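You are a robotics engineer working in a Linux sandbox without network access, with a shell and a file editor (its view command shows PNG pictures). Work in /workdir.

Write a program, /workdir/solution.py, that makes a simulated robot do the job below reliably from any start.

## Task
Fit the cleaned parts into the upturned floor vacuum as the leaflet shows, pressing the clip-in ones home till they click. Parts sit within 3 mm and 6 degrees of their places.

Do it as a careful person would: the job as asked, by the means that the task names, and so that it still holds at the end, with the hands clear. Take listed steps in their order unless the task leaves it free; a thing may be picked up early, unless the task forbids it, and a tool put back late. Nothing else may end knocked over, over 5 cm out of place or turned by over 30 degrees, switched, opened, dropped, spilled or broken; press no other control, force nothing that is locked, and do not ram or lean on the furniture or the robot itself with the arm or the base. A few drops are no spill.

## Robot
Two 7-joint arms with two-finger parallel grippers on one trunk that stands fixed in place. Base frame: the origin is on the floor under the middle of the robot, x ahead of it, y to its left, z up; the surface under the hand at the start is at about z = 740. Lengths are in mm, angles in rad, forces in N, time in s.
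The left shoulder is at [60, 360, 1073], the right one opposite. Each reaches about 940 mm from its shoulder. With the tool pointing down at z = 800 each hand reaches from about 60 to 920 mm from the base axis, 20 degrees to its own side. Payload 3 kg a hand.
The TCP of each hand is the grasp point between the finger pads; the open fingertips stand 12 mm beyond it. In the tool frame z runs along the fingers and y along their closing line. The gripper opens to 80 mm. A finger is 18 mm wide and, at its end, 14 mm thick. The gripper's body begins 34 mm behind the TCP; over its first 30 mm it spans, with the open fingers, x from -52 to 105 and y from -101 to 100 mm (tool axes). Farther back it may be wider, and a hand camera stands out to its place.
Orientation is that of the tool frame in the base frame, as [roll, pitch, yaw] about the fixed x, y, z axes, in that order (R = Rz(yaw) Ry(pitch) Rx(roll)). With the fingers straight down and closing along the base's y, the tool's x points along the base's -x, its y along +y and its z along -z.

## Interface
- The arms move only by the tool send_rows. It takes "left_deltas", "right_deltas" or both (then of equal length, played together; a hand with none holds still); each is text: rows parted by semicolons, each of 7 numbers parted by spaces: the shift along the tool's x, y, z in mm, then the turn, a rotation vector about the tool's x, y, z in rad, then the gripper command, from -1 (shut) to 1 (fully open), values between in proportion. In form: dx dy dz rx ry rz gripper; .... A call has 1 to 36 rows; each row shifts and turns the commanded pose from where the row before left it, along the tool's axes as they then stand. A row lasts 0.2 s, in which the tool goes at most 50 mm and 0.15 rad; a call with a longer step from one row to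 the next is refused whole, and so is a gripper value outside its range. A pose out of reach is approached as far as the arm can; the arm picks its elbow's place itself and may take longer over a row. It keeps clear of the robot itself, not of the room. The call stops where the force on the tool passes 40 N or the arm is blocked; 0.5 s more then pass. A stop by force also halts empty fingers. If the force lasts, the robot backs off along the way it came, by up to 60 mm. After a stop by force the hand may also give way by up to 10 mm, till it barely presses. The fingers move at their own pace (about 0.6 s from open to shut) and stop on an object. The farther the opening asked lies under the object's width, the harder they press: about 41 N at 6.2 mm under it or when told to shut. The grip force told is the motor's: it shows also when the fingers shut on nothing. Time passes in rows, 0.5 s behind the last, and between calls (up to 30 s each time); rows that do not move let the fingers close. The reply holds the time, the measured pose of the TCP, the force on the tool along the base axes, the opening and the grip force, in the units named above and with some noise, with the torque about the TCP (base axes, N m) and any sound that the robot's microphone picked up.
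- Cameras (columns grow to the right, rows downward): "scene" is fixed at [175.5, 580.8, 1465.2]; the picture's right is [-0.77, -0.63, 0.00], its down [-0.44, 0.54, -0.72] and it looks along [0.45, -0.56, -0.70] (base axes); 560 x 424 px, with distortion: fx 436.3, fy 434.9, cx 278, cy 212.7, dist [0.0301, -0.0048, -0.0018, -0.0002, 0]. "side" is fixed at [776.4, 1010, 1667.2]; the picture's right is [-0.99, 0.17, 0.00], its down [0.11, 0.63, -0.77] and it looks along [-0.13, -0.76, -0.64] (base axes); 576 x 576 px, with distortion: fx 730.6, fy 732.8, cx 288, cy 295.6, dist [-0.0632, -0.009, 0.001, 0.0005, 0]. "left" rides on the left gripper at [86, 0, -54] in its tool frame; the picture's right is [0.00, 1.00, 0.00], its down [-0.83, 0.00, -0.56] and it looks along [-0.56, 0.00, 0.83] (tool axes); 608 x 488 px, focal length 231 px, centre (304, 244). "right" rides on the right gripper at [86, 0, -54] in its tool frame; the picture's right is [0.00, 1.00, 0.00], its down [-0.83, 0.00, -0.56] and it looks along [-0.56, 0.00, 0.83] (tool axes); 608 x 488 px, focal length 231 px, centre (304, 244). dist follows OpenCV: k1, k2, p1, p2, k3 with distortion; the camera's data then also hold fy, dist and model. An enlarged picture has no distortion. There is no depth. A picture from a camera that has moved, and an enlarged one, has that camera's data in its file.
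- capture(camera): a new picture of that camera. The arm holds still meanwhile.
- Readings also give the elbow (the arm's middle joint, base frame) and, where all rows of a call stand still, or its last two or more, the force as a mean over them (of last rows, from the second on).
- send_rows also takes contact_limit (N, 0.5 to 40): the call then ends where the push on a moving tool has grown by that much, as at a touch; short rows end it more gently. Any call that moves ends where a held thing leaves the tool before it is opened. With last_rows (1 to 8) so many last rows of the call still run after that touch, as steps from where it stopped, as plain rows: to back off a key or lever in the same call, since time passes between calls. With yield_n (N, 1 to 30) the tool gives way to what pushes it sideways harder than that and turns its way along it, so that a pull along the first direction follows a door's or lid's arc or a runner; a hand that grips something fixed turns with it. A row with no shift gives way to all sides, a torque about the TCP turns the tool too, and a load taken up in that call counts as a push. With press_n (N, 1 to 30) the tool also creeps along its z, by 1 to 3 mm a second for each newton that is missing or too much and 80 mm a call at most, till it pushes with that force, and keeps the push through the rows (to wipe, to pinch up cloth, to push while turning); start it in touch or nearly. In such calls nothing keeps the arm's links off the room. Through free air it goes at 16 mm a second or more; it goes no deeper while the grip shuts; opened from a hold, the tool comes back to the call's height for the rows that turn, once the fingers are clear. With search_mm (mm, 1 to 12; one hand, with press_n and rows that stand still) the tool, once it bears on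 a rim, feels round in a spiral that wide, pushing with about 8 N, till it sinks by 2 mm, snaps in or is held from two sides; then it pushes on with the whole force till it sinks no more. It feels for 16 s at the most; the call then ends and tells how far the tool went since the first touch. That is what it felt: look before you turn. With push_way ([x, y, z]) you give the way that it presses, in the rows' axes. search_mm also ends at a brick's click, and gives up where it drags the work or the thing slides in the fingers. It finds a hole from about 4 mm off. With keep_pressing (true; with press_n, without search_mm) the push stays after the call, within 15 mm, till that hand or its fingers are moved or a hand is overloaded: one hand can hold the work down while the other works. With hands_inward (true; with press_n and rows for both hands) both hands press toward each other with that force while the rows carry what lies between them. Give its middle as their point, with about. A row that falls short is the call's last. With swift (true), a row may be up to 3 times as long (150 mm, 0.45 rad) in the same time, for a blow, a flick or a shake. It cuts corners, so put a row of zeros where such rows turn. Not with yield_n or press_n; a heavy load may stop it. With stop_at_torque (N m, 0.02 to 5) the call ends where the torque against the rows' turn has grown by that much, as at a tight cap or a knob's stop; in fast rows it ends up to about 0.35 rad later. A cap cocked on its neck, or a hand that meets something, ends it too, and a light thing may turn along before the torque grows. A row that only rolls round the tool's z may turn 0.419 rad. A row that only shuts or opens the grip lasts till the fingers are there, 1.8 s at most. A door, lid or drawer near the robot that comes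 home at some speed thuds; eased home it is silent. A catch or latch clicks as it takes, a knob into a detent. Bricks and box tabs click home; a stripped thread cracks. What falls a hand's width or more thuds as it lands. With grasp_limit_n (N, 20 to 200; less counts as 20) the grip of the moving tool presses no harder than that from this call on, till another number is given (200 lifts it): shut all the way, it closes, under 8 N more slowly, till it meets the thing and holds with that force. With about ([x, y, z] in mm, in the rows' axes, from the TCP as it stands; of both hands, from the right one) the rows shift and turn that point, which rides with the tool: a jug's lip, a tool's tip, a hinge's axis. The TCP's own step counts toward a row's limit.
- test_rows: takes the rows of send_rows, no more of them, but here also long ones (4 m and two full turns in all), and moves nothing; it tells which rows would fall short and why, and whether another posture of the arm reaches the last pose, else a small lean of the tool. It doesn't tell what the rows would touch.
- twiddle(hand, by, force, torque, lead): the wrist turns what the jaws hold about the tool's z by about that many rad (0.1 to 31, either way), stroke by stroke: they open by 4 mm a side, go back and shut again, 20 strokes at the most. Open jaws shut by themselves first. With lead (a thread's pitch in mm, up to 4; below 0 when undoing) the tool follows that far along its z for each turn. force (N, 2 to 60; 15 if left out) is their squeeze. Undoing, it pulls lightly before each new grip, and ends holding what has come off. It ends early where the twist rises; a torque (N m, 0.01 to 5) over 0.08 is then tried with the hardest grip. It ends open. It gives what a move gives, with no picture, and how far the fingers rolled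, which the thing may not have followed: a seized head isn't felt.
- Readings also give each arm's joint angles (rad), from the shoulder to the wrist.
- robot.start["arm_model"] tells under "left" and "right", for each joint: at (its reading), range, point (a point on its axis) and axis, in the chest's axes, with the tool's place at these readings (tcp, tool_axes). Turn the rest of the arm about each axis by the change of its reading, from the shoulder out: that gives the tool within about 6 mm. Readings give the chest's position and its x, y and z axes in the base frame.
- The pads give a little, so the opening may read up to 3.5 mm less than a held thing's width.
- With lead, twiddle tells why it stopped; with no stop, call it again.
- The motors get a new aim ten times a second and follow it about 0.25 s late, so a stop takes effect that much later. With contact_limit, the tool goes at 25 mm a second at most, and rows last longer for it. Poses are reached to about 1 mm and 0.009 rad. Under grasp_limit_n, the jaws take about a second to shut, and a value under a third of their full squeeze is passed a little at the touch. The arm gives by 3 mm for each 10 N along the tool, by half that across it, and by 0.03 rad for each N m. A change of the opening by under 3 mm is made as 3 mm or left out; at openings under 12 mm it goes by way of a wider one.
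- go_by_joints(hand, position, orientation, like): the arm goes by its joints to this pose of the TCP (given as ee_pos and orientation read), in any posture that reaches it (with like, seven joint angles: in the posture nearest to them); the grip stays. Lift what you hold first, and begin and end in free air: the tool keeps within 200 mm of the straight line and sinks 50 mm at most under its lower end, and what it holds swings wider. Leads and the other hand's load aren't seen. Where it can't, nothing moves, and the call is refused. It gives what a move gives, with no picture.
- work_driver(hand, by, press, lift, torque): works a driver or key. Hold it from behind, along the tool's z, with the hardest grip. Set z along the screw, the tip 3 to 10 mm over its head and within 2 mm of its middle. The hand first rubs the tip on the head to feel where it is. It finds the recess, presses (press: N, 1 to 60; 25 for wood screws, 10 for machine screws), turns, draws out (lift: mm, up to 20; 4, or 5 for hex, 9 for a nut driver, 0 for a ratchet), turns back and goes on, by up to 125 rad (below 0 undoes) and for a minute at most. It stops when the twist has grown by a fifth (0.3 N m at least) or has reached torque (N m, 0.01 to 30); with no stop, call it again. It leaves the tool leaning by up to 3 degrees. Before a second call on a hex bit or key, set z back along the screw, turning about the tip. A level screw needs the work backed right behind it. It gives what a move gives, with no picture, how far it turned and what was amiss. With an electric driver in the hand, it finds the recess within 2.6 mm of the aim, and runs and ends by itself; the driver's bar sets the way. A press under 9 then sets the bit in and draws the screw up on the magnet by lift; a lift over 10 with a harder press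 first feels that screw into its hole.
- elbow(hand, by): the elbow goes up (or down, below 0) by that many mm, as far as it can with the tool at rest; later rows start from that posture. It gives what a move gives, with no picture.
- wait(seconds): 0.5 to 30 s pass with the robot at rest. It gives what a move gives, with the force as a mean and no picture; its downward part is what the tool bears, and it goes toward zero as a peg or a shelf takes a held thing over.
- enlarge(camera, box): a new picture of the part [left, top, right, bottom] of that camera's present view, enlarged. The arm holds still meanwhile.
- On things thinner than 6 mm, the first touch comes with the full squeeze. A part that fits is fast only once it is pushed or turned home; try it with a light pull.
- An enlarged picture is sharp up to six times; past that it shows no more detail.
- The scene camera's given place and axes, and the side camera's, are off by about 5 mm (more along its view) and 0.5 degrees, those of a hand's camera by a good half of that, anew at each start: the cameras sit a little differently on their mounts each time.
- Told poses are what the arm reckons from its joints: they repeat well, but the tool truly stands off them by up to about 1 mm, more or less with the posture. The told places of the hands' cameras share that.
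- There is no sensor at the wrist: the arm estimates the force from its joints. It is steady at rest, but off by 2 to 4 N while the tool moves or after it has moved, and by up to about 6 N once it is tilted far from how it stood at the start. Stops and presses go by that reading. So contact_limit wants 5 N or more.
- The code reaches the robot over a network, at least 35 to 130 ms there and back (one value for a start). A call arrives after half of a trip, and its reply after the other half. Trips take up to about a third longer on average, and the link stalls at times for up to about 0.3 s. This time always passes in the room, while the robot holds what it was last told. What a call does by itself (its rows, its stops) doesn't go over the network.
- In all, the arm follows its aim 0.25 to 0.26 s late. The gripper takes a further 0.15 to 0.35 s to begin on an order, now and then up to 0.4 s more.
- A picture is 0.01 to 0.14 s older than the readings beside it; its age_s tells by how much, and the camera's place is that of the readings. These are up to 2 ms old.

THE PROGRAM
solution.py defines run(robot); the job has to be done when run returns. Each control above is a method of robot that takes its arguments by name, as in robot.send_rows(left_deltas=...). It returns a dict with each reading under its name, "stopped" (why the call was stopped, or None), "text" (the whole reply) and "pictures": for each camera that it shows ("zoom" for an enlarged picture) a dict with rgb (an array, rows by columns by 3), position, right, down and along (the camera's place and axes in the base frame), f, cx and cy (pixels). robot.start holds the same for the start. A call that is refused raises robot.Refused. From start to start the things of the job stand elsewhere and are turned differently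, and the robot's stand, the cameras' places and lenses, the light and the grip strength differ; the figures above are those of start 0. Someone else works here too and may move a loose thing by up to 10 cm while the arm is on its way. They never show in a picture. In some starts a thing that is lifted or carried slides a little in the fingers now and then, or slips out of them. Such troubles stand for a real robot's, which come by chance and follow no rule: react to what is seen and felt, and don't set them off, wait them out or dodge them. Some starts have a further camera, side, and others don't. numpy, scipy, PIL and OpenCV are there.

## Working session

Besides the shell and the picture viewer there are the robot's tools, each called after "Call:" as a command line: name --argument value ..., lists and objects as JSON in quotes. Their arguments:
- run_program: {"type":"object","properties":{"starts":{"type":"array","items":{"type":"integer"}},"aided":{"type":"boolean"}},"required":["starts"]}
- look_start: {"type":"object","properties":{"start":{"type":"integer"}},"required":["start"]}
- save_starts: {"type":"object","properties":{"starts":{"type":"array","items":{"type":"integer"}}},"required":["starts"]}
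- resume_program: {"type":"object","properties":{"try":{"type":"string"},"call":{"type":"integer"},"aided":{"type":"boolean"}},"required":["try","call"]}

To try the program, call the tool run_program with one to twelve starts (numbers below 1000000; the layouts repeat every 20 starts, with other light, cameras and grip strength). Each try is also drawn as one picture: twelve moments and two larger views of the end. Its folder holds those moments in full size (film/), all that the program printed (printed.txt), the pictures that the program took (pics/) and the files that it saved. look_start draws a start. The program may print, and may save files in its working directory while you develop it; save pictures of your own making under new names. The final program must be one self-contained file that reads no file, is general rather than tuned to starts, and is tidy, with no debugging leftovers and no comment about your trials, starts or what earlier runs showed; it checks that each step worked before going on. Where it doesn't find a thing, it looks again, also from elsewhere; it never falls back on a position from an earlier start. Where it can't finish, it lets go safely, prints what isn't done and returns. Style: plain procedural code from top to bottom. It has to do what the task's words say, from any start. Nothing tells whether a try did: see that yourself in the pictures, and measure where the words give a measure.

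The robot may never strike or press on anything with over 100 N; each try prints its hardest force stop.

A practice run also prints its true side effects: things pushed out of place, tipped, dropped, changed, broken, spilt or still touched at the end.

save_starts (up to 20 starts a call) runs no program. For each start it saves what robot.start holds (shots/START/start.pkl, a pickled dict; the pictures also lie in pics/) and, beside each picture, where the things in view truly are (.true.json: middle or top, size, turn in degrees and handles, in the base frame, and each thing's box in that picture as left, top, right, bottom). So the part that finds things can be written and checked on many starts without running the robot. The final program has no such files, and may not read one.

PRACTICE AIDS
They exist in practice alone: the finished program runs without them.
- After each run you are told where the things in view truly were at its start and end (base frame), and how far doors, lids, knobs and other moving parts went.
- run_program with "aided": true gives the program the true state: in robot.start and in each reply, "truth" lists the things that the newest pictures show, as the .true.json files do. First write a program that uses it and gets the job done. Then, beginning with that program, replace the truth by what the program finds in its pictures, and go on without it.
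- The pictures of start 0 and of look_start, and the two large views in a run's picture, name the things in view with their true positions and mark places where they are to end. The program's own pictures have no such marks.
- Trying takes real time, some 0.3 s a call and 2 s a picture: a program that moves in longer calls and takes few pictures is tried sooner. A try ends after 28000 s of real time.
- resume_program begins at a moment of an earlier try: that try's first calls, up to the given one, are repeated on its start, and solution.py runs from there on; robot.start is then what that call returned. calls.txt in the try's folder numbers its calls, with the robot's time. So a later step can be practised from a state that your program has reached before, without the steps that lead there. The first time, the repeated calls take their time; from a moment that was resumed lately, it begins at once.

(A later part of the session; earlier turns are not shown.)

```bash
cd /workdir && python3 dev/build.py && cat src/f_job.py
```

```text
1838 lines


# ---------------------------------------------------------------- getting about and looking round

STATIONS = ((330, 420), (320, 180), (500, 270), (630, 110), (650, 380), (480, 540))
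SIDE = {"left": 1, "right": -1}
TOUCH = 8


def way_to(hand, before, goal, maps, load=None):
    """The poses `before`, continued by the best route to the goal that the arm can follow; or None."""
    start = before[-1] if before else tool_of(hand)
    return next((before + way for way in routes(hand, start, goal, maps, load) if in_reach(hand, before + way)), None)


def travel(hand, goal, maps=None, load=None):
    """Takes the hand to a pose over the things on the table. Returns whether it got there."""
    way = way_to(hand, [], goal, maps or height_maps(), load)
    if not way:
        return False
    leaning = goal[2, 2] > -0.88 and angle_between(tool_of(hand), goal) > 25
    for leg in (way[:2], way[2:3], way[3:4], way[4:]) if leaning else (way,):
        if move(hand, *leg, step=45 if load is None else 25):
            return False
        usual = keep_elbow_up(hand)
    note("FLIPPED" * (not usual))  #DEV
    return (usual or goal[2, 2] < -0.95) and np.linalg.norm(tool_of(hand)[:3, 3] - goal[:3, 3]) < 25


def park(hand):
    goal = shift(*(S["shoulder"][hand] + [190, SIDE[hand] * 340, 60])) @ turn("z", SIDE[hand] * 30) @ DOWN
    if not travel(hand, goal):
        move(hand, raised(tool_of(hand), max(0, goal[2, 3] - tool_of(hand)[2, 3])))
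        note("BY JOINTS")  #DEV
        call("go_by_joints", hand=hand, position=list(goal[:3, 3]),
             orientation=list(Rotation.from_matrix(goal[:3, :3]).as_euler("xyz")), like=S["home"][hand])


def use(hand):
    if S["active"] != hand:
        park(S["active"])
    S["active"] = hand


def both_hands():
    return sorted(HANDS, key=lambda hand: hand != S["active"])


def viewpoint(hand, target, distance, yaw, slant):
    """The tool's pose at which its camera looks at a point from the given distance, slant degrees off the vertical."""
    camera = shift(*target) @ turn("z", yaw) @ turn("y", -slant) @ shift(z=distance) @ turn("x", 180) @ turn("z", -90)
    return camera @ inverse(CAMERA_ON_TOOL)


def go_above(hand, x, y):
    use(hand)
    return travel(hand, viewpoint(hand, (x, y, S["table"] + 400), 0, 0, 10 + (x - 300) / 18))


def calibrate(hand, views):
    """Finds how the camera truly sits on the hand, and how this arm reckons, from views of the chassis."""
    use(hand)
    chassis, centre = S["chassis"], S["chassis"][:3, 3]
    azimuth, far = heading(centre - S["shoulder"][hand]), len(views)
    for swing, slant, distance in ((0, 48, 300), (-60, 30, 200), (0, 16, 310), (60, 30, 200)):
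        if travel(hand, viewpoint(hand, centre, distance, azimuth + swing, slant)):
            views.append(look(hand, apply(chassis, lathe((CHASSIS_RADIUS + 8, 0)))))
    q, support, _ = fit_outline(views, chassis_outline, lambda q, view: (chassis @ nudge(q[:6]), view["told"] @ nudge(q[6:])),
                                [8, 8, 5, .2, .2, 4, 3, 3, 3, .4, .4, .4], (7, 5, 3, 2, 1.2, 1))
    note("calibrated", hand, len(views), q, support, six(chassis @ nudge(q[:6])))  #DEV
    if support > 0.55 and len(views) > far + 1:
        if not S["calibrated"]:
            S["chassis"] = chassis @ nudge(q[:6])
            S["table"] = S["chassis"][2, 3] - DECK_HEIGHT
        S["mount"][hand], S["offset"][hand] = nudge(q[6:]), S["chassis"] @ inverse(chassis @ nudge(q[:6]))
        S["calibrated"].add(hand)


def look_closer(thing):
    """Checks a doubtful sighting on an enlarged picture from above it."""
    x, y = thing["pose"][:2, 3]
    hand = "left" if y > 0 else "right"
    if go_above(hand, np.clip(x - 100, 320, 660), np.clip(y, -500, 500)):
        view = look(hand, np.vstack(pieces_at(thing["kind"], thing["pose"])))
        thing["pose"], thing["sure"] = refined([view], thing["kind"], thing["pose"], chassis_pieces())
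        note("closer", thing["kind"], thing["pose"][:3, 3], thing["sure"])  #DEV


def missing_kinds():
    kinds = [step[0] for step in STEPS]
    for thing in S["things"]:
        kinds.remove(thing["kind"])
    return kinds


def find_parts(views):
    """Adds to the known things the missing ones that the views show on the table."""
    region = cv2.dilate(S["mat"], disc(100)) & (1 - footprint(chassis_pieces(), 4))
    found = [thing for kind in sorted(set(missing_kinds()))
             for thing in sightings(views, kind, S["table"], region, chassis_pieces())]
    for thing in sorted(found, key=lambda thing: -thing["sure"]):
        own = footprint(pieces_at(thing["kind"], thing["pose"]))
        if thing["kind"] in missing_kinds() and np.sum(own & footprint(others())) < 0.2 * own.sum():
            if 0.03 < thing["sure"] < 0.25:
                look_closer(thing)
            if thing["sure"] > 0.18:
                S["things"].append(thing)


def find_again(kind):
    """Looks from several sides for a part near where it was last known, however it may lie. Returns whether it is found."""
    near, maps, views = S["last"][kind], height_maps(), []
    target = np.r_[near[:2], S["table"] + 40]
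    for hand in sorted(HANDS, key=lambda hand: np.linalg.norm(S["shoulder"][hand] - target) + 80 * (hand != S["active"])):
        azimuth = heading(target - S["shoulder"][hand])
        for swing, slant in ((0, 4), (-75, 30), (0, 38), (75, 30), (-40, 22), (40, 22)):
            if len(views) < 4:
                use(hand)
                if travel(hand, lifted_clear(hand, viewpoint(hand, target, 280, azimuth + swing, slant), maps), maps):
                    views.append(look(hand, target + lathe((150, 0))))
    if not views:
        return False
    region = footprint([target + lathe((150, 0))]) & (1 - footprint(chassis_pieces(), 4))
    found = sightings(views, kind, S["table"], region, chassis_pieces()) if region.any() else []
    twins = [middle_of(kind, pose_of(thing)) for thing in S["things"] if thing["kind"] == kind]
    if len(views) > 1:
        found += tumbled_sightings(views, kind, tumbled_guesses(views, kind, near, known_heights()) + free_seats(kind)[:4])
    found = [thing for thing in found if all(np.linalg.norm(middle_of(kind, thing["pose"]) - twin) > 15 for twin in twins)]
    best = max(found, key=lambda thing: thing["sure"], default={"sure": 0})
    note("again", kind, len(views), [(round(float(t["sure"]), 2), "astray" in t) for t in sorted(found, key=lambda t: -t["sure"])[:3]], describe(best))  #DEV
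    if best["sure"] > 0.2:
        S["things"].append(best)
    return best["sure"] > 0.2


def lose(thing, point):
    """Forgets the pose of a part that isn't as expected, and looks for it anew."""
    S["things"] = [other for other in S["things"] if other is not thing]
    S["last"][thing["kind"]] = point
    S["stale"] = S["stale"] or not find_again(thing["kind"])


def survey():
    """Looks over the whole table and finds the chassis, the loose parts and all that is in the way."""
    S["clutter"] = np.full(MAP_CELLS, 300, np.float32)
    S["things"] = [thing for thing in S["things"] if "seat" in thing]
    aside = np.array([0, -35, 35])[[S["surveys"] % 3, -S["surveys"] % 3]]
    S["surveys"] += 1
    views = [look(hand) for hand in both_hands() for x, y in STATIONS + aside if go_above(hand, x, SIDE[hand] * y)]
    S["mat"] = find_mat(views)
    chassis = find_chassis(views)
    if chassis is None:
        return
    S["chassis"] = chassis
    for hand in both_hands():
        if hand not in S["calibrated"]:
            calibrate(hand, [view for view in views if view["hand"] == hand])
    if len(S["calibrated"]) == len(HANDS):
        find_parts(views)
        S["clutter"], S["stale"] = map_clutter(views), False
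        if any([find_again(kind) for kind in missing_kinds() if kind in S["last"]]):
            S["clutter"] = map_clutter(views)
    note("survey", six(S["chassis"]), " ".join(f"{t['kind']}:{t['sure']:.2f}@{t['pose'][0, 3]:.0f},{t['pose'][1, 3]:.0f}" for t in S["things"] if "seat" not in t), "MISSING" * bool(missing_kinds()), missing_kinds())  #DEV


# ---------------------------------------------------------------- handling a part

def look_at(hand, kind, pose):
    return look(hand, np.vstack(pieces_at(kind, pose)))


def holding(hand, grasp):
    return max(grasp["width"] - 5, 0.8) < gap_of(hand) < grasp["width"] + 4


def let_go(hand, grasp):
    set_opening(hand, opening_for(grasp, 3))
    move(hand, raised(tool_of(hand), 70))


def overlook(tool, kind, pose):
    """A pose with the tool's orientation from which its camera looks steeply down on a part."""
    slant, length = np.clip(np.arcsin(tool[2, 0]), 0.28, 0.7), np.ptp(outline_points(kind), axis=0).max()
    eye = middle_of(kind, pose) - (110 + length / 2) * tool[:3, :3] @ [-np.sin(slant), 0, np.cos(slant)]
    return shift(*(eye - apply(tool, CAMERA_ON_TOOL[:3, 3]))) @ tool


def last_look(thing, hand, grasp, maps):
    """Makes a part's pose exact from close by. Returns whether it lies where the grasp was planned for."""
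    kind, expected = thing["kind"], thing["pose"]
    tool = expected @ grasp["pose"]
    if not any(travel(hand, lifted_clear(hand, pose, maps), maps)
               for pose in (overlook(tool, kind, expected), raised(tool, 70))):
        return False
    pose, sure = refined([look_at(hand, kind, expected)], kind, expected, [] if "astray" in thing else chassis_pieces())
    note("last look", kind, pose[:3, 3] - expected[:3, 3], angle_between(expected, pose), sure)  #DEV
    if sure < (0.12 if S["failed"] or apart(kind, pose, expected) < 3.5 else 0.25):
        lose(thing, middle_of(kind, expected))
        return False
    thing["pose"] = pose
    return apart(kind, pose, expected) < 6


def pick(plan):
    """Takes hold of a part and lifts it, noting how it lies in the hand. Returns whether that has worked."""
    thing, hand, grasp = plan["thing"], plan["hand"], plan["grasp"]
    set_opening(hand, opening_for(grasp, 5))
    if not last_look(thing, hand, grasp, height_maps()):
        return False
    kind, pose = thing["kind"], thing["pose"]
    tool = pose @ grasp["pose"]
    tool = raised(tool, shortfall(tool, grasp, height_maps(thing)) * ("astray" in thing))
    before = shift(*(20 * unit([0, 0, 1] - tool[2, 1] * tool[:3, 1]))) @ tool
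    if not travel(hand, raised(before, 25)):
        return False
    if not move(hand, before, contact_limit=TOUCH):
        lower(hand, tool)
    if np.linalg.norm((tool_of(hand) - tool)[:3, 3]) < 3:
        set_opening(hand, 0)
        call("send_rows", **deltas(hand, [np.zeros(6)] * 2))
    if S["opening"][hand] == 0 and holding(hand, grasp):
        view = look_at(hand, kind, pose)
        off = inverse(tool) @ view["tool"]
        held = inverse(tool @ shift(off[0, 3], 0, off[2, 3])) @ pose
        ways = np.array([view["tool"][:3, :3].T @ unit(np.cross(view["tool"][:3, 1], [0, 0, 1])), [0, 1, 0]])
        q, support, _ = fit_outline([view], outline_of(kind), lambda q, view: (view["tool"] @ shift(*(q @ ways)) @ held, camera_of(view)),
                                    [1.5, 1], (4, 2.5, 1.5, 1))
        note("gripped", kind, gap_of(hand), six(off), "pushed", q, support)  #DEV
        if support > 0.1:
            plan["held"] = shift(*(q * [abs(q[0]) > 1.2, 1] * (support > 0.25) @ ways)) @ held
            plan["traced"] = traced_outline(view, kind, view["tool"] @ plan["held"])
            if not move(hand, raised(tool, 25), contact_limit=12):
                return True
    note("pick failed", gap_of(hand))  #DEV
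    let_go(hand, grasp)
    lose(thing, middle_of(kind, pose))
    return False


def check_hold(plan):
    """Compares the held part with its look when gripped, for it may have slid. Returns whether its pose is known."""
    hand, kind, (points, *rest) = plan["hand"], plan["thing"]["kind"], plan["traced"]
    view = look_at(hand, kind, tool_of(hand) @ plan["held"])
    spin = 2.5 if kind == "brush" else 0.25  # a round hub can roll between the pads

    def matched(slack, reaches, x=0, z=0, pitch=0):
        start = np.array([x, 0, z, 0, pitch, 0])
        q, support, _ = fit_outline([view], lambda *_: plan["traced"],
                                    lambda q, view: (view["tool"] @ nudge(start + q), camera_of(view)), slack + [spin], reaches)
        return start + q, support

    still = matched([.25, .3, .25, .2, .3], (3, 2, 1.2) if kind == "brush" else (2, 1.2))
    slid = matched([4, .4, 4, .3, 5], (7, 5, 3, 2, 1.2))
    if max(still[1], slid[1]) < 0.4:
        starts = (0, 8, 0), (0, 3, 12), (0, 3, -12), (6, 3, 0), (-6, 3, 0)
        slid = max([slid] + [matched([4, .4, 4, .3, 5], (5, 3, 2, 1.2), *start) for start in starts], key=lambda fit: fit[1])
    q, support = slid if slid[1] > still[1] + 0.17 else still
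    note("held", plan["thing"]["kind"], "still", still[0][[0, 1, 2, 5]], still[1], "slid", slid[0][[0, 1, 2, 4]], slid[1], "SLID" * (q is slid[0]), "gap", gap_of(hand))  #DEV
    if support > 0.25:
        plan["held"], plan["traced"] = nudge(q) @ plan["held"], (apply(nudge(q), points), *rest)
    return support > 0.25


def follow_chassis(hand, hiding):
    """Fits the chassis anew as this hand's camera sees it. Returns whether it is still in its place."""
    pose, support, _ = fit_pose([look(hand)], "chassis", S["chassis"], [3, 3, 1, .2, .2, 1], (4, 3, 2, 1.2, 1), hiding)
    note("chassis", six(inverse(S["chassis"]) @ pose), support)  #DEV
    if support > 0.45:
        S["chassis"] = pose
    return support > 0.45


def down_of(hand):
    return (-tool_of(hand)[2, :3]).tolist()


def bear_down(hand, force, **search):
    """Presses straight down; with search_mm it feels its way off a rim and returns whether it has sunk in."""
    reply = call("send_rows", **deltas(hand, [np.zeros(6)] * 8), press_n=force, push_way=down_of(hand), **search)
    return "sank" in str(reply["stopped"])


def hover(hand, goal):
    """Brings the tool to a pose more exactly than one move does."""
    for _ in range(4):
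        if move(hand, goal, contact_limit=TOUCH) or np.linalg.norm((tool_of(hand) - goal)[:2, 3]) < 0.35:
            return


def lower(hand, goal):
    """Goes down to a pose or till something is touched; the joints' friction alone may end the first try."""
    if "changed" in str(move(hand, goal, contact_limit=TOUCH)) and tool_of(hand)[2, 3] - goal[2, 3] > 6:
        move(hand, goal, contact_limit=TOUCH)


def lay_down(plan, goal):
    """Lays the held part on the table. Returns whether it lies there."""
    thing, hand, grasp = plan["thing"], plan["hand"], plan["grasp"]
    load = apply(plan["held"], outline_points(thing["kind"]))
    if not travel(hand, raised(goal @ inverse(plan["held"]), 86), height_maps(thing), load) or not holding(hand, grasp):
        return False
    check_hold(plan)
    tool = goal @ inverse(plan["held"])
    lower(hand, raised(tool, -0.5))
    note("laid", thing["kind"], (tool_of(hand) - tool)[:3, 3])  #DEV
    if tool_of(hand)[2, 3] - tool[2, 3] > 10:
        S["stale"] = holding(hand, grasp)
        return False
    if goal is not thing["pose"]:
        thing.pop("astray", None)
    thing.update(pose=goal, shifted=thing.get("shifted", 0) + 1)
    return holding(hand, grasp)


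def dip_roller(plan, tool, outward):
    """Leans a roller on its slot's outer wall and tips its far end down past the divider, so that it can't roll as it drops."""
    hand, along = plan["hand"], inverse(plan["held"])[0, 3]
    height = tool_of(hand)[2, 3] - tool[2, 3]
    tool = raised(shift(*(2.4 * outward)) @ tool, height)
    move(hand, tool, step=1.3)
    slope = min(max(height - 7, 0) / (73 + abs(along)), 2.8 / max(73 - abs(along), 1))
    tip = shift(along, 0, 14) @ turn("y", -np.sign(along) * np.degrees(slope)) @ shift(-along, 0, -14)
    note("outward", (tool_of(hand) - tool)[:3, 3], S["now"][hand + "_ft_force"], "dip", np.degrees(slope))  #DEV
    plain = tool_of(hand) @ plan["held"]
    move(hand, plain @ tip @ inverse(plan["held"]), contact_limit=2 * TOUCH)


def insert(plan, goal):
    """Brings the held part down into a seat. Returns whether it is there."""
    thing, hand, grasp, kind = plan["thing"], plan["hand"], plan["grasp"], plan["thing"]["kind"]
    entry, seat = ENTRY[kind], inverse(S["chassis"]) @ goal
    outward = OUTWARD.get(kind, 0) * S["chassis"][:3, 1]
    for _ in range(4):
        load = apply(plan["held"], outline_points(kind))
        if not travel(hand, raised(goal @ inverse(plan["held"]), entry + 28), height_maps(thing), load):
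            return False
        if not holding(hand, grasp) or not check_hold(plan):
            return False
        if not follow_chassis(hand, others(thing) + pieces_at(kind, tool_of(hand) @ plan["held"])):
            S["stale"] = True
            return False
        goal = S["chassis"] @ seat
        tool = shift(*(-0.6 * outward)) @ goal @ inverse(plan["held"])
        short = shortfall(tool, grasp, height_maps(thing))
        if short > MOST_FALL[kind] + 2:
            return False
        move(hand, raised(tool, entry + 14))
        hover(hand, raised(tool, entry + 3))
        move(hand, raised(tool, short - 0.5), contact_limit=TOUCH)
        enough = min(short + 3, max(entry - 2, 2.2, short + 1.5))
        note("down", kind, "short", short, (tool_of(hand) - tool)[:3, 3], "enough", enough)  #DEV
        if holding(hand, grasp) and tool_of(hand)[2, 3] - tool[2, 3] > enough and not (S["snaps"] or kind in OUTWARD):
            enough += 2 * (bear_down(hand, 9, search_mm=4) and kind != "lid")
            note("felt", kind, (tool_of(hand) - tool)[:3, 3])  #DEV
        if not holding(hand, grasp):
            return False
        height = tool_of(hand)[2, 3] - tool[2, 3]
        if height <= max(enough, thing.get("wrong way", 0) - 1.2) or S["snaps"]:
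            if kind in OUTWARD:
                dip_roller(plan, tool, outward)
            thing.pop("astray", None)
            thing["seat"] = seat
            return True
        move(hand, raised(tool_of(hand), entry + 15), contact_limit=20)
        if kind == "lid":
            # The slot for the cup's divider is hidden under the lid, so the other way round is tried next.
            plan["held"], thing["pose"] = plan["held"] @ turn("z", 180), thing["pose"] @ turn("z", 180)
            thing["wrong way"] = min(height, 6.5)
            if grasp_cost(hand, dict(grasp, pose=inverse(plan["held"])), goal, height_maps(thing), MOST_FALL[kind] + 2) > 50:
                return False
    return False


def transfer(plan):
    """Picks a part up and puts it where the plan says, or else back. Returns whether the plan was met."""
    thing, hand = plan["thing"], plan["hand"]
    if not pick(plan):
        return False
    S["snaps"] = 0
    done = (insert if plan["seated"] else lay_down)(plan, plan["goal"])
    placed = done or holding(hand, plan["grasp"]) and lay_down(plan, thing["pose"])
    if not placed and holding(hand, plan["grasp"]):
        lower(hand, raised(tool_of(hand), S["table"] - tool_of(hand)[2, 3]))
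    where = middle_of(thing["kind"], tool_of(hand) @ plan["held"])
    let_go(hand, plan["grasp"])
    if not placed:
        note("LOST", thing["kind"], where)  #DEV
        lose(thing, where)
    return done


def drag(plan):
    """Draws a part over the table under the fingertips. Returns whether the hand went all the way."""
    thing, hand = plan["thing"], plan["hand"]
    way = shift(*(plan["goal"] - thing["pose"])[:3, 3])
    set_opening(hand, 0)
    if not last_look(thing, hand, plan["grasp"], height_maps()):
        return False
    tool = thing["pose"] @ plan["grasp"]["pose"]
    if not travel(hand, raised(tool, 30)):
        return False
    move(hand, raised(tool, 1), contact_limit=TOUCH)
    bear_down(hand, 7)
    stopped = move(hand, way @ tool_of(hand), step=4, press_n=7, push_way=down_of(hand))
    note("dragged", way[:3, 3], tool_of(hand)[:3, 3] - tool[:3, 3], stopped)  #DEV
    move(hand, raised(tool_of(hand), 50))
    thing["pose"] = way @ thing["pose"]
    return not stopped


def press_at(hand, kind, tool):
    """Presses a part down with the fingertips, harder and harder till it clicks. Returns how far it stands proud."""
    def proud():
        note("pressed", kind, tool_of(hand)[:3, 3] - tool[:3, 3], S["now"][hand + "_ft_force"], S["snaps"])  #DEV
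        return tool_of(hand)[2, 3] - tool[2, 3]

    move(hand, raised(tool, ENTRY[kind] + 5))
    move(hand, raised(tool, 4), contact_limit=TOUCH)
    bear_down(hand, 10)
    if proud() > 4.5 and kind not in CLIP_IN and kind not in OUTWARD:
        bear_down(hand, 15, search_mm=3)
    for stage in range(4):
        height = proud()
        if kind not in CLIP_IN or S["snaps"] or height > 4 and stage > 1:
            return height
        move(hand, raised(tool, height + 4))
        move(hand, raised(tool, height - 1), contact_limit=TOUCH)
        if stage < 2:
            bear_down(hand, 30 if height < 4 else 15, **({"search_mm": 3} if stage or height > 4 else {}))
        else:
            note("pushed clip", kind)  #DEV
            move(hand, raised(tool_of(hand), -23 if stage == 2 else -19), step=8 if stage == 2 else 20)
    return proud()


def go_over(presses, pose, maps):
    """Takes a hand over a part for one of these presses. Returns the tool's pose for it, or None."""
    for hand in (*both_hands(), S["active"]):
        use(hand)
        set_opening(hand, presses[0]["width"])
        for press in sorted(presses, key=lambda press: grasp_cost(hand, press, pose, maps, 20)
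                            + angle_between(pose @ press["pose"], tool_of(hand)) / 90):
            if travel(hand, raised(pose @ press["pose"], 45)):
                return pose @ press["pose"]
    return None


def press_home(thing):
    """Feels whether a part lies in its seat and presses a clip-in one till it clicks. Returns whether it is home."""
    kind, pose, maps = thing["kind"], pose_of(thing), height_maps(thing)
    spots, heights = PRESSES[kind], {}
    for index in [*range(len(spots)), *range(len(spots) - 1)]:
        tool = go_over(spots[index], pose, maps) if heights.get(index, np.inf) >= 4.5 else None
        if tool is not None:
            heights[index] = press_at(S["active"], kind, tool)
            move(S["active"], raised(tool, 50))
    if heights and all(-3 < height < 4.5 for height in heights.values()) and (S["snaps"] or kind not in CLIP_IN):
        # A part that is home shows how far the fingertips truly reach.
        S["longer"][S["active"]] += 0.4 * np.clip(min(heights.values()) - 0.6, -1.5, 1.5)
        return True
    note("NOT HOME", kind)  #DEV
    lose(thing, middle_of(kind, pose))
    return False


# ---------------------------------------------------------------- the job

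def free_seats(kind):
    """The poses in which a part of this kind may end."""
    seated = [thing for thing in S["things"] if "seat" in thing]
    frames = {"chassis": S["chassis"], **{thing["kind"]: pose_of(thing) for thing in seated}}
    seats = [frames[base] @ shift(*place) @ turn("z", 360 * k / turns)
             for name, base, place, turns in STEPS if name == kind and base in frames for k in range(turns)]
    return [seat for seat in seats if all(np.linalg.norm((seat - pose_of(thing))[:3, 3]) > 5 for thing in seated)]


def workable(plans):
    """The easiest of the plans that the arm can follow from end to end, or None."""
    barred = []
    for plan in sorted(plans, key=lambda plan: plan["cost"]):
        hand, thing, grip = plan["hand"], plan["thing"], plan["grasp"]["pose"]
        tools = thing["pose"] @ grip, plan["goal"] @ grip
        if len(barred) > 11 or any(hand == other and alike(tool, pose, 40) for tool in tools for other, pose in barred):
            continue
        use(hand)
        way = way_to(hand, [], tools[0], height_maps())
        if way and way_to(hand, way, tools[1], height_maps(thing), apply(inverse(grip), outline_points(thing["kind"]))):
            return plan
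        barred.append((hand, tools[1] if way else tools[0]))
        note("out of reach", hand, six(grip @ DOWN), bool(way))  #DEV
    return None


def make_room(thing, loose):
    """A move that takes away a neighbour that keeps the hand from a part."""
    near = [other for other in loose if other is not thing and np.linalg.norm((other["pose"] - thing["pose"])[:2, 3]) < 170]
    eases = {id(other): ease_of_taking(other, height_maps(other)) + 20 * other.get("shifted", 0) for other in near}
    good_enough = min(ease_of_taking(thing, height_maps(thing, *near)) + 6, ease_of_taking(thing, height_maps(thing)) - 3)
    for other in sorted(near, key=lambda other: -eases[id(other)]):
        rest = [kept for kept in near if kept is not other]
        if ease_of_taking(thing, height_maps(thing, *rest)) <= good_enough:
            near = rest
    if not ease_of_taking(thing, height_maps(thing, *near)) <= good_enough < np.inf or any(eases[id(other)] > 39 for other in near):
        return None
    spots = free_spots(height_maps(), thing["pose"][:3, 3], 190)
    return workable([plan for other in near for plan in transfers(other, [], spots)])


def next_move(kind):
    """The next move toward a seat: straight there, to a stopover for a new grasp, or a step that makes room for the hand."""
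    loose, seats = [thing for thing in S["things"] if "seat" not in thing], free_seats(kind)
    wanted = [thing for thing in loose if thing["kind"] == kind]
    wanted = [thing for thing in wanted if "astray" in thing] or wanted
    plan = workable([plan for thing in wanted for plan in transfers(thing, seats) if plan["cost"] < 16])
    plan = plan or workable([plan for thing in wanted
                             for plan in transfers(thing, seats, free_spots(height_maps(thing), thing["pose"][:3, 3]))])
    for thing in wanted:
        plan = plan or make_room(thing, loose)
    return plan or workable([plan for thing in wanted if kind != "caster" for plan in drags(thing)])


def lies_in_seat(kind):
    """A part that has ended in a free seat without being known to, now entered as seated; or None."""
    for thing in S["things"]:
        for seat in free_seats(kind) if thing["kind"] == kind and "seat" not in thing else []:
            if apart(kind, thing["pose"], seat) < 5:
                thing["seat"] = inverse(S["chassis"]) @ seat
                return thing
    return None


def fit(kind):
    """Brings one part home, looking round again whenever things aren't as expected. Returns whether it is home."""
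    S["failed"], S["snaps"], pressed, idle = [], 0, 0, 0
    for _ in range(16):
        if S["stale"]:
            survey()
        thing = lies_in_seat(kind) if pressed < 2 else None
        plan = None if thing or S["stale"] else next_move(kind)
        if plan:
            note("=====", plan["thing"]["kind"], plan["hand"], six(plan["grasp"]["pose"] @ DOWN), plan["goal"][:3, 3], plan["seated"], plan["cost"], "DRAG" * ("drag" in plan))  #DEV
            pressed = 0
            if not (drag(plan) if "drag" in plan else transfer(plan)):
                S["failed"].append((plan["hand"], plan["grasp"]["pose"]))
            elif plan["seated"]:
                thing = plan["thing"]
        elif not thing:
            note("NO PLAN", kind)  #DEV
            S["stale"], idle = True, idle + 1
            if idle > 3:
                break
        if thing:
            pressed += 1
            if press_home(thing):
                return True
    return False


def set_up(robot):
    S.clear()
    S.update(robot=robot, now=robot.start, opening=dict.fromkeys(HANDS, 80.0), mount=dict.fromkeys(HANDS, np.eye(4)),
             offset=dict.fromkeys(HANDS, np.eye(4)), bias=dict.fromkeys(HANDS, np.zeros(3)), longer=dict.fromkeys(HANDS, 0.0),
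             balance={}, lens={}, shoulder={}, home={}, calibrated=set(), things=[], failed=[], snaps=0, surveys=0, last={},
             stale=True, table=740.0, chassis=np.eye(4), clutter=np.full(MAP_CELLS, 300, np.float32), active="right")
    for hand in HANDS:
        joint = robot.start["arm_model"][hand]["point"][1]
        S["shoulder"][hand] = np.array(robot.start["chest position"]) + joint @ np.array(robot.start["chest axes"])
        S["home"][hand] = list(robot.start[hand + "_joint angles"])
        view = make_view(robot.start["pictures"][hand], hand, gap_of(hand))
        S["lens"][hand] = {"f": view["f"], "centre": view["centre"], "size": np.array(view["rgb"].shape[1::-1])}
    use("left")


def run(robot):
    set_up(robot)
    done = 0
    while done < len(STEPS) and fit(STEPS[done][0]):
        done += 1
    park(S["active"])
    print("All parts are fitted." if done == len(STEPS) else "Not fitted: " + ", ".join(step[0] for step in STEPS[done:]))
```

```bash
cd /workdir && cat src/a_head.py src/c_find.py
```

```text
"""Fits the loose parts into the upturned floor vacuum in the order of its leaflet.

Lengths are in mm and angles in degrees. Poses are 4 x 4 matrices. A part's own frame has its
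origin under its middle and lies parallel to the chassis' frame once the part is fitted.
"""
import cv2
import numpy as np
from scipy.ndimage import gaussian_filter1d
from scipy.spatial import ConvexHull
from scipy.spatial.transform import Rotation


# ---------------------------------------------------------------- poses and shapes

def shift(x=0.0, y=0.0, z=0.0):
    pose = np.eye(4)
    pose[:3, 3] = x, y, z
    return pose


def turn(axis, degrees):
    i, j = {"x": (1, 2), "y": (2, 0), "z": (0, 1)}[axis]
    pose = np.eye(4)
    pose[i, i] = pose[j, j] = np.cos(np.radians(degrees))
    pose[j, i] = np.sin(np.radians(degrees))
    pose[i, j] = -pose[j, i]
    return pose


def nudge(step):
    """The pose for a shift (mm) and a rotation vector (degrees)."""
    pose = shift(*step[:3])
    pose[:3, :3] = Rotation.from_rotvec(np.radians(step[3:])).as_matrix()
    return pose


def apply(pose, points):
    return np.asarray(points, float) @ pose[:3, :3].T + pose[:3, 3]


def inverse(pose):
    return np.linalg.inv(pose)


def angle_between(a, b):
    return np.degrees(np.arccos(np.clip((np.trace(a[:3, :3].T @ b[:3, :3]) - 1) / 2, -1, 1)))


def alike(a, b, distance):
    return angle_between(a, b) < 13 and np.linalg.norm((a - b)[:3, 3]) < distance


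def block(x, y, length, width, bottom, top, rounding=0.0):
    """The corners of a box with rounded edges."""
    octant = [[1, 0, 0], [0, 1, 0], [0, 0, 1], [.71, .71, 0], [.71, 0, .71], [0, .71, .71], [.58, .58, .58]]
    half = np.array([length, width, top - bottom]) / 2
    corner = half - rounding + rounding * np.array(octant if rounding else octant[:1])
    signs = [(a, b, c) for a in (-1, 1) for b in (-1, 1) for c in (-1, 1)]
    return np.vstack([corner * s for s in signs]) + [x, y, (bottom + top) / 2]


def lathe(*profile, sides=36):
    """The corners of a body of revolution about z, from (radius, z) pairs."""
    around = np.linspace(0, 2 * np.pi, sides, endpoint=False)
    return np.vstack([np.c_[r * np.cos(around), r * np.sin(around), np.full(sides, z)] for r, z in profile])


def axle(radius, length, height):
    return apply(shift(z=height) @ turn("y", 90), lathe((radius, -length / 2), (radius, length / 2)))


def roller_shape(colour, *fins):
    return [("black", block(x, 0, 7, 28, 0, 28, 2)) for x in (-69.5, 69.5)] + [*fins, (colour, axle(10.5, 132, 14))]


def brush_shape():
    tuft = np.array([(r, s * w, z) for r, w in ((22, 1.6), (40, 4)) for s in (-1, 1) for z in (9.3, 10.7)])
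    pieces = [("yellow", lathe((12, 0), (12, 13.5), (9, 16)))]
    for arm in (turn("z", a) for a in (0, 120, 240)):
        pieces += [("yellow", apply(arm, block(16.5, 0, 11, 4, 8.5, 11.5))), ("black", apply(arm, tuft))]
    return pieces


SHAPES = {
    "battery": [("blue", block(0, 0, 72, 30, 0, 21, 1.6))],
    "cover": [("black", block(0, 0, 86, 50, 0, 4, 1)), ("black", block(0, 0, 36, 12, 2, 14, 2))],
    "rubber roller": roller_shape("green", ("green", block(0, 0, 126, 20, 4, 24, 1))),
    "bristle roller": roller_shape("red"),
    "guard": [("orange", block(0, y, 166, 10, 0, 12, 1.5)) for y in (-36, 36)]
    + [("orange", block(x, 0, 18, 66, 4.5, 12, 1.5)) for x in (-74, 74)]
    + [("orange", block(x, 0, 2.2, 66, 9, 11.2, 0.6)) for x in (-28, 28)],
    "cup": [("teal", block(0, 0, 118, 50, 0, 44, 0.8))],
    "filter": [("white", block(0, 0, 39, 42, 0, 35, 2))],
    "lid": [("teal", block(0, 0, 118, 50, 4.6, 12.8, 1.6)), ("teal", block(0, 0, 111, 43, 0, 5))],
    "wheel": [("black", block(0, 0, 30, 76, 0, 34, 2)), ("black", axle(28.6, 15, 32)),
              ("white", axle(17, 17, 32))],
    "brush": brush_shape(),
    "caster": [("white", lathe((11, 13), (12, 14), (12, 25), (11, 26))), ("steel", lathe((4, 0), (5, 1), (5, 13))),
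               ("black", lathe((8.9, 26), (7.8, 30.3), (4.5, 33.7), (0.1, 34.9)))],
}

CHASSIS_RADIUS, DECK_HEIGHT = 135, 58
# The hollows in the deck: middle, length, width, and the heights of rim and floor.
POCKETS = [(-104, 8, 31.4, 77.4, 0, -34), (104, 8, 31.4, 77.4, 0, -34), (0, 85, 119.8, 51.8, 0, -35.5),
           (0, 8, 167.7, 83.7, 0, -3), (0, 8, 148, 62, -3, -27), (0, -64, 87.7, 51.7, 0, -3), (0, -64, 73.8, 31.9, -3, -24.5)]

# The leaflet's order: the part, where it sits in the chassis or the cup, and how many turns of it look alike.
STEPS = [("battery", "chassis", (0, -64, -24.5), 2),
         ("cover", "chassis", (0, -64, -3), 2),
         ("rubber roller", "chassis", (0, 24.25, -27), 2),
         ("bristle roller", "chassis", (0, -8.25, -27), 2),
         ("guard", "chassis", (0, 8, -3), 2),
         ("cup", "chassis", (0, 85, -35.5), 1),
         ("filter", "cup", (35.8, 0, 2.4), 2),
         ("lid", "cup", (0, 0, 39.2), 1),
         ("wheel", "chassis", (-104, 8, -34), 2),
         ("wheel", "chassis", (104, 8, -34), 2),
         ("caster", "chassis", (0, -113, -13), 24),
         ("brush", "chassis", (-82, -78, 0), 3),
         ("brush", "chassis", (82, -78, 0), 3)]

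HANDS = ("left", "right")
DOWN = turn("y", 180)
CAMERA_ON_TOOL = shift(86, 0, -54) @ turn("y", -34.22) @ turn("z", 90)
S = {}


# ---------------------------------------------------------------- finding things in a plan of the table

CELL, MAP_CORNER, MAP_CELLS = 2.0, np.array([100.0, -760.0]), (530, 760)
PLAN = np.stack(np.indices(MAP_CELLS), axis=-1) * CELL + MAP_CORNER
LEAFLET_DEPTH, LEAFLET_HEIGHT = 193, 265


def cells_of(points):
    return (points[..., :2] - MAP_CORNER) / CELL


def disc(radius):
    return cv2.getStructuringElement(cv2.MORPH_ELLIPSE, (2 * int(round(radius / CELL)) + 1,) * 2)


def lay_flat(view, image, z):
    """An image of the view as it falls on the level z of the plan."""
    lens = np.array([[view["f"], 0, view["centre"][0]], [0, view["f"], view["centre"][1]], [0, 0, 1]])
    level = np.array([[0, CELL, MAP_CORNER[0]], [CELL, 0, MAP_CORNER[1]], [0, 0, z], [0, 0, 1]])
    return cv2.warpPerspective(image, lens @ inverse(camera_of(view))[:3] @ level, MAP_CELLS[::-1],
                               flags=cv2.INTER_LINEAR | cv2.WARP_INVERSE_MAP)


def plan_of(views, images, z, hiding=()):
    """The mean of the views' images on the level z; steep views count most."""
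    total, weights = np.zeros((2, *MAP_CELLS), np.float32)
    for view, image in zip(views, images):
        eye = camera_of(view)[:3, 3]
        slant = np.hypot(PLAN[:, :1, 0] - eye[0], PLAN[:1, :, 1] - eye[1]) / max(eye[2] - z, 1)
        weight = lay_flat(view, open_pixels(view, hiding).astype(np.float32), z) * ramp(slant, 1.6, 0.3).astype(np.float32) ** 2
        total += weight * lay_flat(view, image, z)
        weights += weight
    return total / (weights + 0.01)


def colour_plan(views, colour, z, hiding=()):
    return plan_of(views, (share_of(view, colour) for view in views), z, hiding)


def largest_patch(mask):
    _, labels, stats, _ = cv2.connectedComponentsWithStats(mask.astype(np.uint8))
    return labels == 1 + np.argmax(stats[1:, cv2.CC_STAT_AREA]) if len(stats) > 1 else labels > 0


def find_mat(views):
    seen = cv2.morphologyEx((colour_plan(views, "mat", S["table"]) > 0.5).astype(np.uint8), cv2.MORPH_OPEN, disc(8))
    seen = seen & largest_patch(cv2.dilate(seen, disc(50)))
    mat = np.zeros(MAP_CELLS, np.uint8)
    if seen.any():
        fill(mat, np.argwhere(seen)[:, ::-1], 1)
    return mat


def facing(views, point, count, hiding=()):
    """The views that show a point best."""
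    rated = []
    for view in views:
        camera = camera_of(view)
        if sample(open_pixels(view, hiding), project(view, [[point]]))[0, 0]:
            rated.append((np.linalg.norm((point - camera[:3, 3]) * [2, 2, 1]), view))
    return [view for _, view in sorted(rated, key=lambda entry: entry[0])[:count]]


def find_chassis(views):
    """The chassis' pose from its round grey deck and the pattern of its pockets, or None."""
    z = S["table"] + DECK_HEIGHT
    radius = np.hypot(*(np.indices((161, 161)) - 80)) * CELL
    inside, outside = abs(radius - CHASSIS_RADIUS + 10) < 7, abs(radius - CHASSIS_RADIUS - 12) < 7
    score = cv2.filter2D(colour_plan(views, "white", z), -1, inside / inside.sum() - outside / outside.sum()) * S["mat"]
    centre = shift(*PLAN.reshape(-1, 2)[np.argmax(score)], z)
    light = plan_of(views, [view["light"] for view in views], z)
    points, ways = chassis_edges()

    def contrast(pose):
        deck, off = (sample(light, cells_of(apply(pose, points + side * ways))[None, :, ::-1]) for side in (-3, 3))
        return -np.mean(np.clip(deck - off, -0.3, 0.3))

    views = facing(views, centre[:3, 3], 5)
    guesses = sorted((centre @ turn("z", yaw) for yaw in range(0, 360, 2)), key=contrast)
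    other = next(pose for pose in guesses if angle_between(pose, guesses[0]) > 20)
    fits = [fit_pose(views, "chassis", pose, [6, 6, 6, .01, .01, 4], (7, 5, 3)) for pose in (guesses[0], other)]
    note("chassis found", score.max(), [(round(contrast(p), 3), round(s, 2)) for p, s, _ in fits])  #DEV
    pose, support, _ = max(fits, key=lambda fit: fit[1])
    return pose if score.max() > 0.4 and support > 0.35 else None


def top_view(kind, pose):
    """A part seen from above: for each of its colours a template of the cells in that colour, and its usual height."""
    colours = sorted({colour for colour, _ in SHAPES[kind]} - {"steel"})
    pieces = sorted(zip(pieces_at(kind, pose), SHAPES[kind]), key=lambda entry: entry[0][:, 2].max())
    half = int(max(np.linalg.norm(corners[:, :2], axis=1).max() for corners, _ in pieces) / CELL) + 8
    labels, heights = np.zeros((2, 8 * half + 4, 8 * half + 4), np.float32)
    for corners, (colour, _) in pieces:
        pixels = corners[:, 1::-1] / CELL * 4 + 4 * half + 1.5
        fill(labels, pixels, colours.index(colour) + 1 if colour in colours else -1)
        fill(heights, pixels, float(corners[:, 2].max()))
    whole, *shares = (cv2.resize(mask.astype(np.float32), (2 * half + 1,) * 2, interpolation=cv2.INTER_AREA)
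                      for mask in [labels != 0] + [labels == index + 1 for index in range(len(colours))])
    ring = cv2.dilate(whole, disc(12)) - cv2.dilate(whole, disc(2))
    weights = np.sqrt([share.sum() for share in shares])
    return ({colour: (share / share.sum() - ring / ring.sum()) * weight / weights.sum()
             for colour, share, weight in zip(colours, shares, weights) if weight > 1}, np.median(heights[labels != 0]))


def guesses_for(views, kind, rest, floor, region, hiding):
    """The poses in a region of the plan at which a part, resting so on the level `floor`, matches the colours best."""
    templates, height = top_view(kind, rest)
    rows, columns = (slice(max(cells.min() - 50, 0), cells.max() + 50) for cells in np.nonzero(region))
    plans = {colour: colour_plan(views, colour, floor + height - 2, hiding)[rows, columns] for colour in templates}
    yaws = np.arange(0, 360, 10)
    scores = np.array([sum(cv2.filter2D(plans[colour], -1, template, borderType=cv2.BORDER_CONSTANT)
                           for colour, template in top_view(kind, turn("z", yaw) @ rest)[0].items() if colour in plans)
                       for yaw in yaws])
    best, places, poses = scores.max(axis=0) * region[rows, columns], PLAN[rows, columns], []
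    while len(poses) < 6 and best.max() > 0.2:
        row, column = np.unravel_index(np.argmax(best), best.shape)
        poses.append(shift(*places[row, column], floor) @ turn("z", yaws[np.argmax(scores[:, row, column])]) @ rest)
        best[np.linalg.norm(places - places[row, column], axis=2) < 40] = 0
    return poses


def own_colours(view, kind):
    return np.max([share_of(view, colour) for colour, _ in SHAPES[kind] if colour != "steel"], axis=0)


def likeness(view, kind, pose, hiding=()):
    """How far a part's colours fill its silhouette and end there: up to 1, or None if it is out of sight."""
    mask, shown = silhouette(view, pieces_at(kind, pose)), open_pixels(view, hiding) > 0
    if np.sum(shown & (mask > 0)) <= 0.3 * mask.sum() or mask.sum() < 30:
        return None
    distance = cv2.distanceTransform(1 - mask, cv2.DIST_L2, 3) / pixels_per_mm(view, pose[:3, 3])
    ring = shown & (distance > 2.5) & (distance < 9)
    rated = []
    for colour in {colour for colour, _ in SHAPES[kind]} - {"steel"}:
        area = shown & (silhouette(view, [apply(pose, corners) for name, corners in SHAPES[kind] if name == colour]) > 0)
        rated.append(share_of(view, colour)[area].mean() if area.any() else 1.0)
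    own = own_colours(view, kind)
    telling = next((share_of(view, colour) for colour, _ in SHAPES[kind] if colour in HUES), own)
    return float((own[shown & (mask > 0)].mean() - telling[ring].sum() / max(ring.sum(), 1)) * ramp(min(rated), -0.1, 0.1))


def middle_of(kind, pose):
    return apply(pose, [0, 0, max(corners[:, 2].max() for _, corners in SHAPES[kind]) / 2])


def right_way_round(view, kind, pose):
    """Tells the cup's ends apart by its divider, and the filter's sides by its pleats."""
    def light(xs, ys, z):
        grid = np.dstack([*np.meshgrid(xs, ys), np.full((len(ys), len(xs)), z)])
        return sample(view["light"], project(view, apply(pose, grid)))

    def ridge(x):
        profile = np.median(light(x + np.arange(-7, 7.1, 0.5), np.arange(-18, 19, 2), 44), axis=0)
        return np.max(profile[8:-8] - np.maximum(profile[:-16], profile[16:]))

    if kind == "cup" and ridge(-13.6) > ridge(13.6):
        return pose @ turn("z", 180)
    if kind == "filter":
        top = light(np.arange(-12, 12, 0.5), np.arange(-12, 12, 0.5), 35)
        if np.abs(np.diff(top.mean(axis=1))).mean() > np.abs(np.diff(top.mean(axis=0))).mean():
            return pose @ turn("z", 90)
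    return pose


def refined(views, kind, pose, hiding=()):
    """A resting part's pose, made exact on the views, and how sure it is that the part is there."""
    poses = [pose]
    if kind in ("wheel", "caster") and abs(pose[2, 2]) < 0.5:
        middle = 32 if kind == "wheel" else 19.5
        poses.append(pose @ shift(z=middle) @ turn("x", 180) @ shift(z=-middle))
    poses = [fit_pose(views, kind, pose, [6, 6, .01, .01, .01, 8], (7, 5, 3), hiding)[0] for pose in poses]
    return max((judged(views, kind, right_way_round(views[0], kind, pose), [3, 3, .1, .01, .01, 3], hiding) for pose in poses),
               key=lambda fit: fit[1])


def judged(views, kind, pose, slack, hiding=()):
    pose, support, weakest = fit_pose(views, kind, pose, slack, (3, 2, 1.2), hiding)
    rated = [value for value in (likeness(view, kind, pose, hiding) for view in views) if value is not None]
    return pose, np.mean(rated or [0]) * np.sqrt(support * weakest)


def sightings(views, kind, floor, region, hiding):
    """Poses at which the views may show a part of this kind."""
    found = []
    for rest in resting_poses(kind):
        for pose in guesses_for(views, kind, rest, floor, region, hiding):
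            near = facing(views, middle_of(kind, pose), 4, hiding)
            if near:
                pose, sure = refined(near, kind, pose, hiding)
                found.append({"kind": kind, "pose": pose, "sure": sure})
    return found


VOXEL, VOXELS = 3.0, np.array([110, 110, 50])


def colour_solid(views, colour, corner, ground):
    """In a grid above the known things: how well all views agree on a colour there that no known thing explains."""
    grid = corner + VOXEL * np.stack(np.indices(VOXELS), axis=-1).reshape(-1, VOXELS[2], 3)
    known = [apply(pose_of(thing), corners) for thing in S["things"] for name, corners in SHAPES[thing["kind"]] if name == colour]
    logs = []
    for view in views:
        shown = sample(np.where(open_pixels(view, known), share_of(view, colour), np.float32(0.35)), project(view, grid), 0.35)
        logs.append(np.log(0.05 + 0.95 * np.where(under_deck(view, grid), 0.7, shown)))
    solid = np.exp(np.mean(logs, axis=0)) * (grid[..., 2] > sample(ground, cells_of(grid)[..., ::-1]) - 3)
    return np.pad(solid.reshape(VOXELS)[1:-1, 1:-1, 1:-1], 1)


def same_way_up(kind, pose):
    """Of the poses that look alike, the one that the grasps are made for."""
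    if kind in ("wheel", "caster"):
        return min((pose @ turn("z", yaw) for yaw in range(0, 360, 180 if kind == "wheel" else 3)), key=lambda pose: pose[2, 0])
    rolls = range(0, 360, 90) if "roller" in kind else [0]
    return max((pose @ shift(z=14) @ turn("x", roll) @ shift(z=-14) for roll in rolls), key=lambda pose: pose[2, 2])


def tumbled_guesses(views, kind, near, ground):
    """The poses near a point, turned any way, at which a part fills the solids of its colours and nothing more."""
    random, middle = np.random.default_rng(0), middle_of(kind, np.eye(4))
    corner = np.r_[near[:2] - VOXEL * VOXELS[:2] / 2, S["table"] - 6]
    corners = np.vstack(pieces_at(kind, np.eye(4)))
    cloud = random.uniform(corners.min(axis=0) - 10, corners.max(axis=0) + 10, (20000, 3))
    depths = np.array([np.max(cloud @ faces[:, :3].T + faces[:, 3], axis=1)
                       for faces in (ConvexHull(piece).equations for _, piece in SHAPES[kind])])
    names, probes = np.array([colour for colour, _ in SHAPES[kind]]), []
    for colour in sorted(set(names) - {"steel"}):
        depth, solid = depths[names == colour].min(axis=0), colour_solid(views, colour, corner, ground)
        weight = 1.0 if colour in HUES else 0.2 if colour == "white" else 0.4
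        probes += [(solid, cloud[depth < 0.5][:50] - middle, weight),
                   (solid, cloud[(depth < 10) & (depths.min(axis=0) > 4)][:60] - middle, -0.8 * weight)]

    def score(turns, places):
        total = 0.01 * turns[:, 2, 2]
        for solid, points, weight in probes:
            cells = np.round((points @ turns.transpose(0, 2, 1) + places[:, None] - corner) / VOXEL).astype(int)
            total = total + weight * solid[tuple(np.moveaxis(np.clip(cells, 0, VOXELS - 1), -1, 0))].mean(axis=1)
        return total

    odds = max(probes, key=lambda probe: probe[2])[0].ravel() ** 4 + 1e-12
    places = corner + VOXEL * np.c_[np.unravel_index(random.choice(len(odds), 20000, p=odds / odds.sum()), VOXELS)]
    angles = random.uniform(-np.pi, np.pi, (20000, 3)) * np.where(random.random((20000, 1)) < 0.5, [0.1, 0.1, 1], 1)
    turns = Rotation.from_euler("xyz", angles).as_matrix()
    best = np.argsort(-score(turns, places))[:200]
    turns, places = turns[best], places[best]
    for spread in np.geomspace(7, 0.6, 40):
        steps = random.normal(size=(8, 200, 6)) * spread * (np.arange(8) > 0)[:, None, None]
        turns = Rotation.from_rotvec(steps[..., 3:].reshape(-1, 3) / 35).as_matrix().reshape(8, 200, 3, 3) @ turns
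        places = places + steps[..., :3]
        best = score(turns.reshape(-1, 3, 3), places.reshape(-1, 3)).reshape(8, 200).argmax(axis=0), np.arange(200)
        turns, places = turns[best], places[best]
    poses = []
    for index in np.argsort(-score(turns, places)):
        pose = shift(*places[index])
        pose[:3, :3] = turns[index]
        pose = same_way_up(kind, pose @ shift(*-middle))
        if len(poses) < 8 and all(apart(kind, pose, other) > 10 for other in poses):
            poses.append(pose)
    return poses


def apart(kind, a, b):
    """The farthest that any corner of a part lies apart between two poses."""
    return np.linalg.norm(np.vstack(pieces_at(kind, a)) - np.vstack(pieces_at(kind, b)), axis=1).max()


def tumbled_sightings(views, kind, guesses):
    """Poses at which the views may show a part that doesn't rest on the table in its usual way."""
    found = []
    for pose in guesses:
        pose, sure = judged(views, kind, fit_pose(views, kind, pose, [5, 5, 5, 8, 8, 8], (7, 5, 3))[0], [2, 2, 2, 3, 3, 3])
        upright = kind in ("wheel", "caster") or pose[2, 2] > 0
        found.append({"kind": kind, "pose": right_way_round(views[0], kind, same_way_up(kind, pose)),
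                      "sure": sure * (0.85 if upright else 0.7), "astray": True})
    return found


def footprint(pieces, margin=0):
    mask = np.zeros(MAP_CELLS, np.uint8)
    for piece in pieces:
        fill(mask, cells_of(piece)[:, ::-1], 1)
    return cv2.dilate(mask, disc(margin))


def table_pixels(view, tops):
    """1 where the line of sight reaches the mat, a known thing, or a wide smooth stretch of a neighbouring table."""
    chroma = cv2.blur(view["chroma"], (3, 3))
    smooth = np.hypot(*np.gradient(cv2.GaussianBlur(view["light"], (0, 0), 0.6))) < 0.016
    free = cv2.morphologyEx((share_of(view, "mat") > 0.5).astype(np.uint8), cv2.MORPH_OPEN, np.ones((3, 3)))
    for colour, corners in tops:
        off = np.linalg.norm(chroma - colour, axis=2) / (0.05 + 0.25 * np.linalg.norm(colour))
        top = (smooth | (np.linalg.norm(colour) > 0.2)) & (off < 1) & silhouette(view, [corners])
        _, labels, stats, _ = cv2.connectedComponentsWithStats(cv2.morphologyEx(top, cv2.MORPH_OPEN, disc(8)))
        free |= (labels > 0) & (stats[labels, cv2.CC_STAT_AREA] > 2500)
    for thing in S["things"]:
        shown = silhouette(view, pieces_at(thing["kind"], pose_of(thing)))
        free |= cv2.dilate(shown if "seat" in thing else shown & (own_colours(view, thing["kind"]) > 0.2), np.ones((5, 5)))
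    return (free | silhouette(view, chassis_pieces())) & view["open"]


def add_leaflet(heights):
    """The widest hidden patch of the mat is the leaflet, which leans back from its foot."""
    patch = PLAN[largest_patch(cv2.morphologyEx((heights > 0) & cv2.erode(S["mat"], disc(12)), cv2.MORPH_OPEN, disc(24)))]
    if len(patch) < 2000:
        return
    edge = np.array([(patch[patch[:, 1] == y, 0].min(), y) for y in np.unique(patch[:, 1])])
    ways = [turn("z", yaw)[:2, :2] for yaw in np.arange(-30, 30.1, 0.5)]
    way = min(ways, key=lambda way: np.subtract(*np.percentile(edge @ way[:, 0], [55, 10])))
    depth, across = (edge @ way).T
    foot = np.percentile(depth, 25)
    low, high = np.percentile(across[depth < foot + 20], [0, 100])
    depth, across = np.moveaxis(PLAN @ way, -1, 0)
    behind = (depth > foot - 10) & (across > low - 10) & (across < high + 10)
    heights[behind] = LEAFLET_HEIGHT * ramp(depth[behind], foot - 4, foot - 4 + LEAFLET_DEPTH)
    note("leaflet", foot, low, high, heading(way[:, 0]))  #DEV


def map_clutter(views):
    """The height of all else on the tables: each column of the plan is solid up to the first free line of sight."""
    (front, right), (back, left) = PLAN[S["mat"] > 0].min(axis=0), PLAN[S["mat"] > 0].max(axis=0)
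    S["front"], S["back"] = front, back
    chroma = np.dstack([plan_of(views, [view["chroma"][..., k] for view in views], S["table"]) for k in (0, 1)])
    tops = []
    for edge, side in ((right, -1), (left, 1)):
        inward, beyond = PLAN[..., 0] - front, side * (PLAN[..., 1] - edge)
        border = (np.minimum(inward, beyond) > 8) & (np.minimum(inward, beyond) < 22) & (np.maximum(inward, beyond) < 300)
        corners = block((front + back) / 2, edge + side * 200, back - front, 410, S["table"], S["table"])
        tops += [(np.median(chroma[border], axis=0), corners)] if border.any() else []
    clear = [255 * table_pixels(view, tops) for view in views]
    S['clear'] = clear  #DEV
    heights, solid = np.zeros(MAP_CELLS, np.float32), np.ones(MAP_CELLS, bool)
    for level in range(0, 280, 8):
        for view, free in zip(views, clear):
            solid &= lay_flat(view, free, S["table"] + level) < 200
        heights[solid] = level + 8
    heights = cv2.morphologyEx(heights, cv2.MORPH_OPEN, disc(6))
    heights[PLAN[..., 0] < front + 16] = 0
    add_leaflet(heights)
    heights[PLAN[..., 0] > back] = 700
    return heights
```

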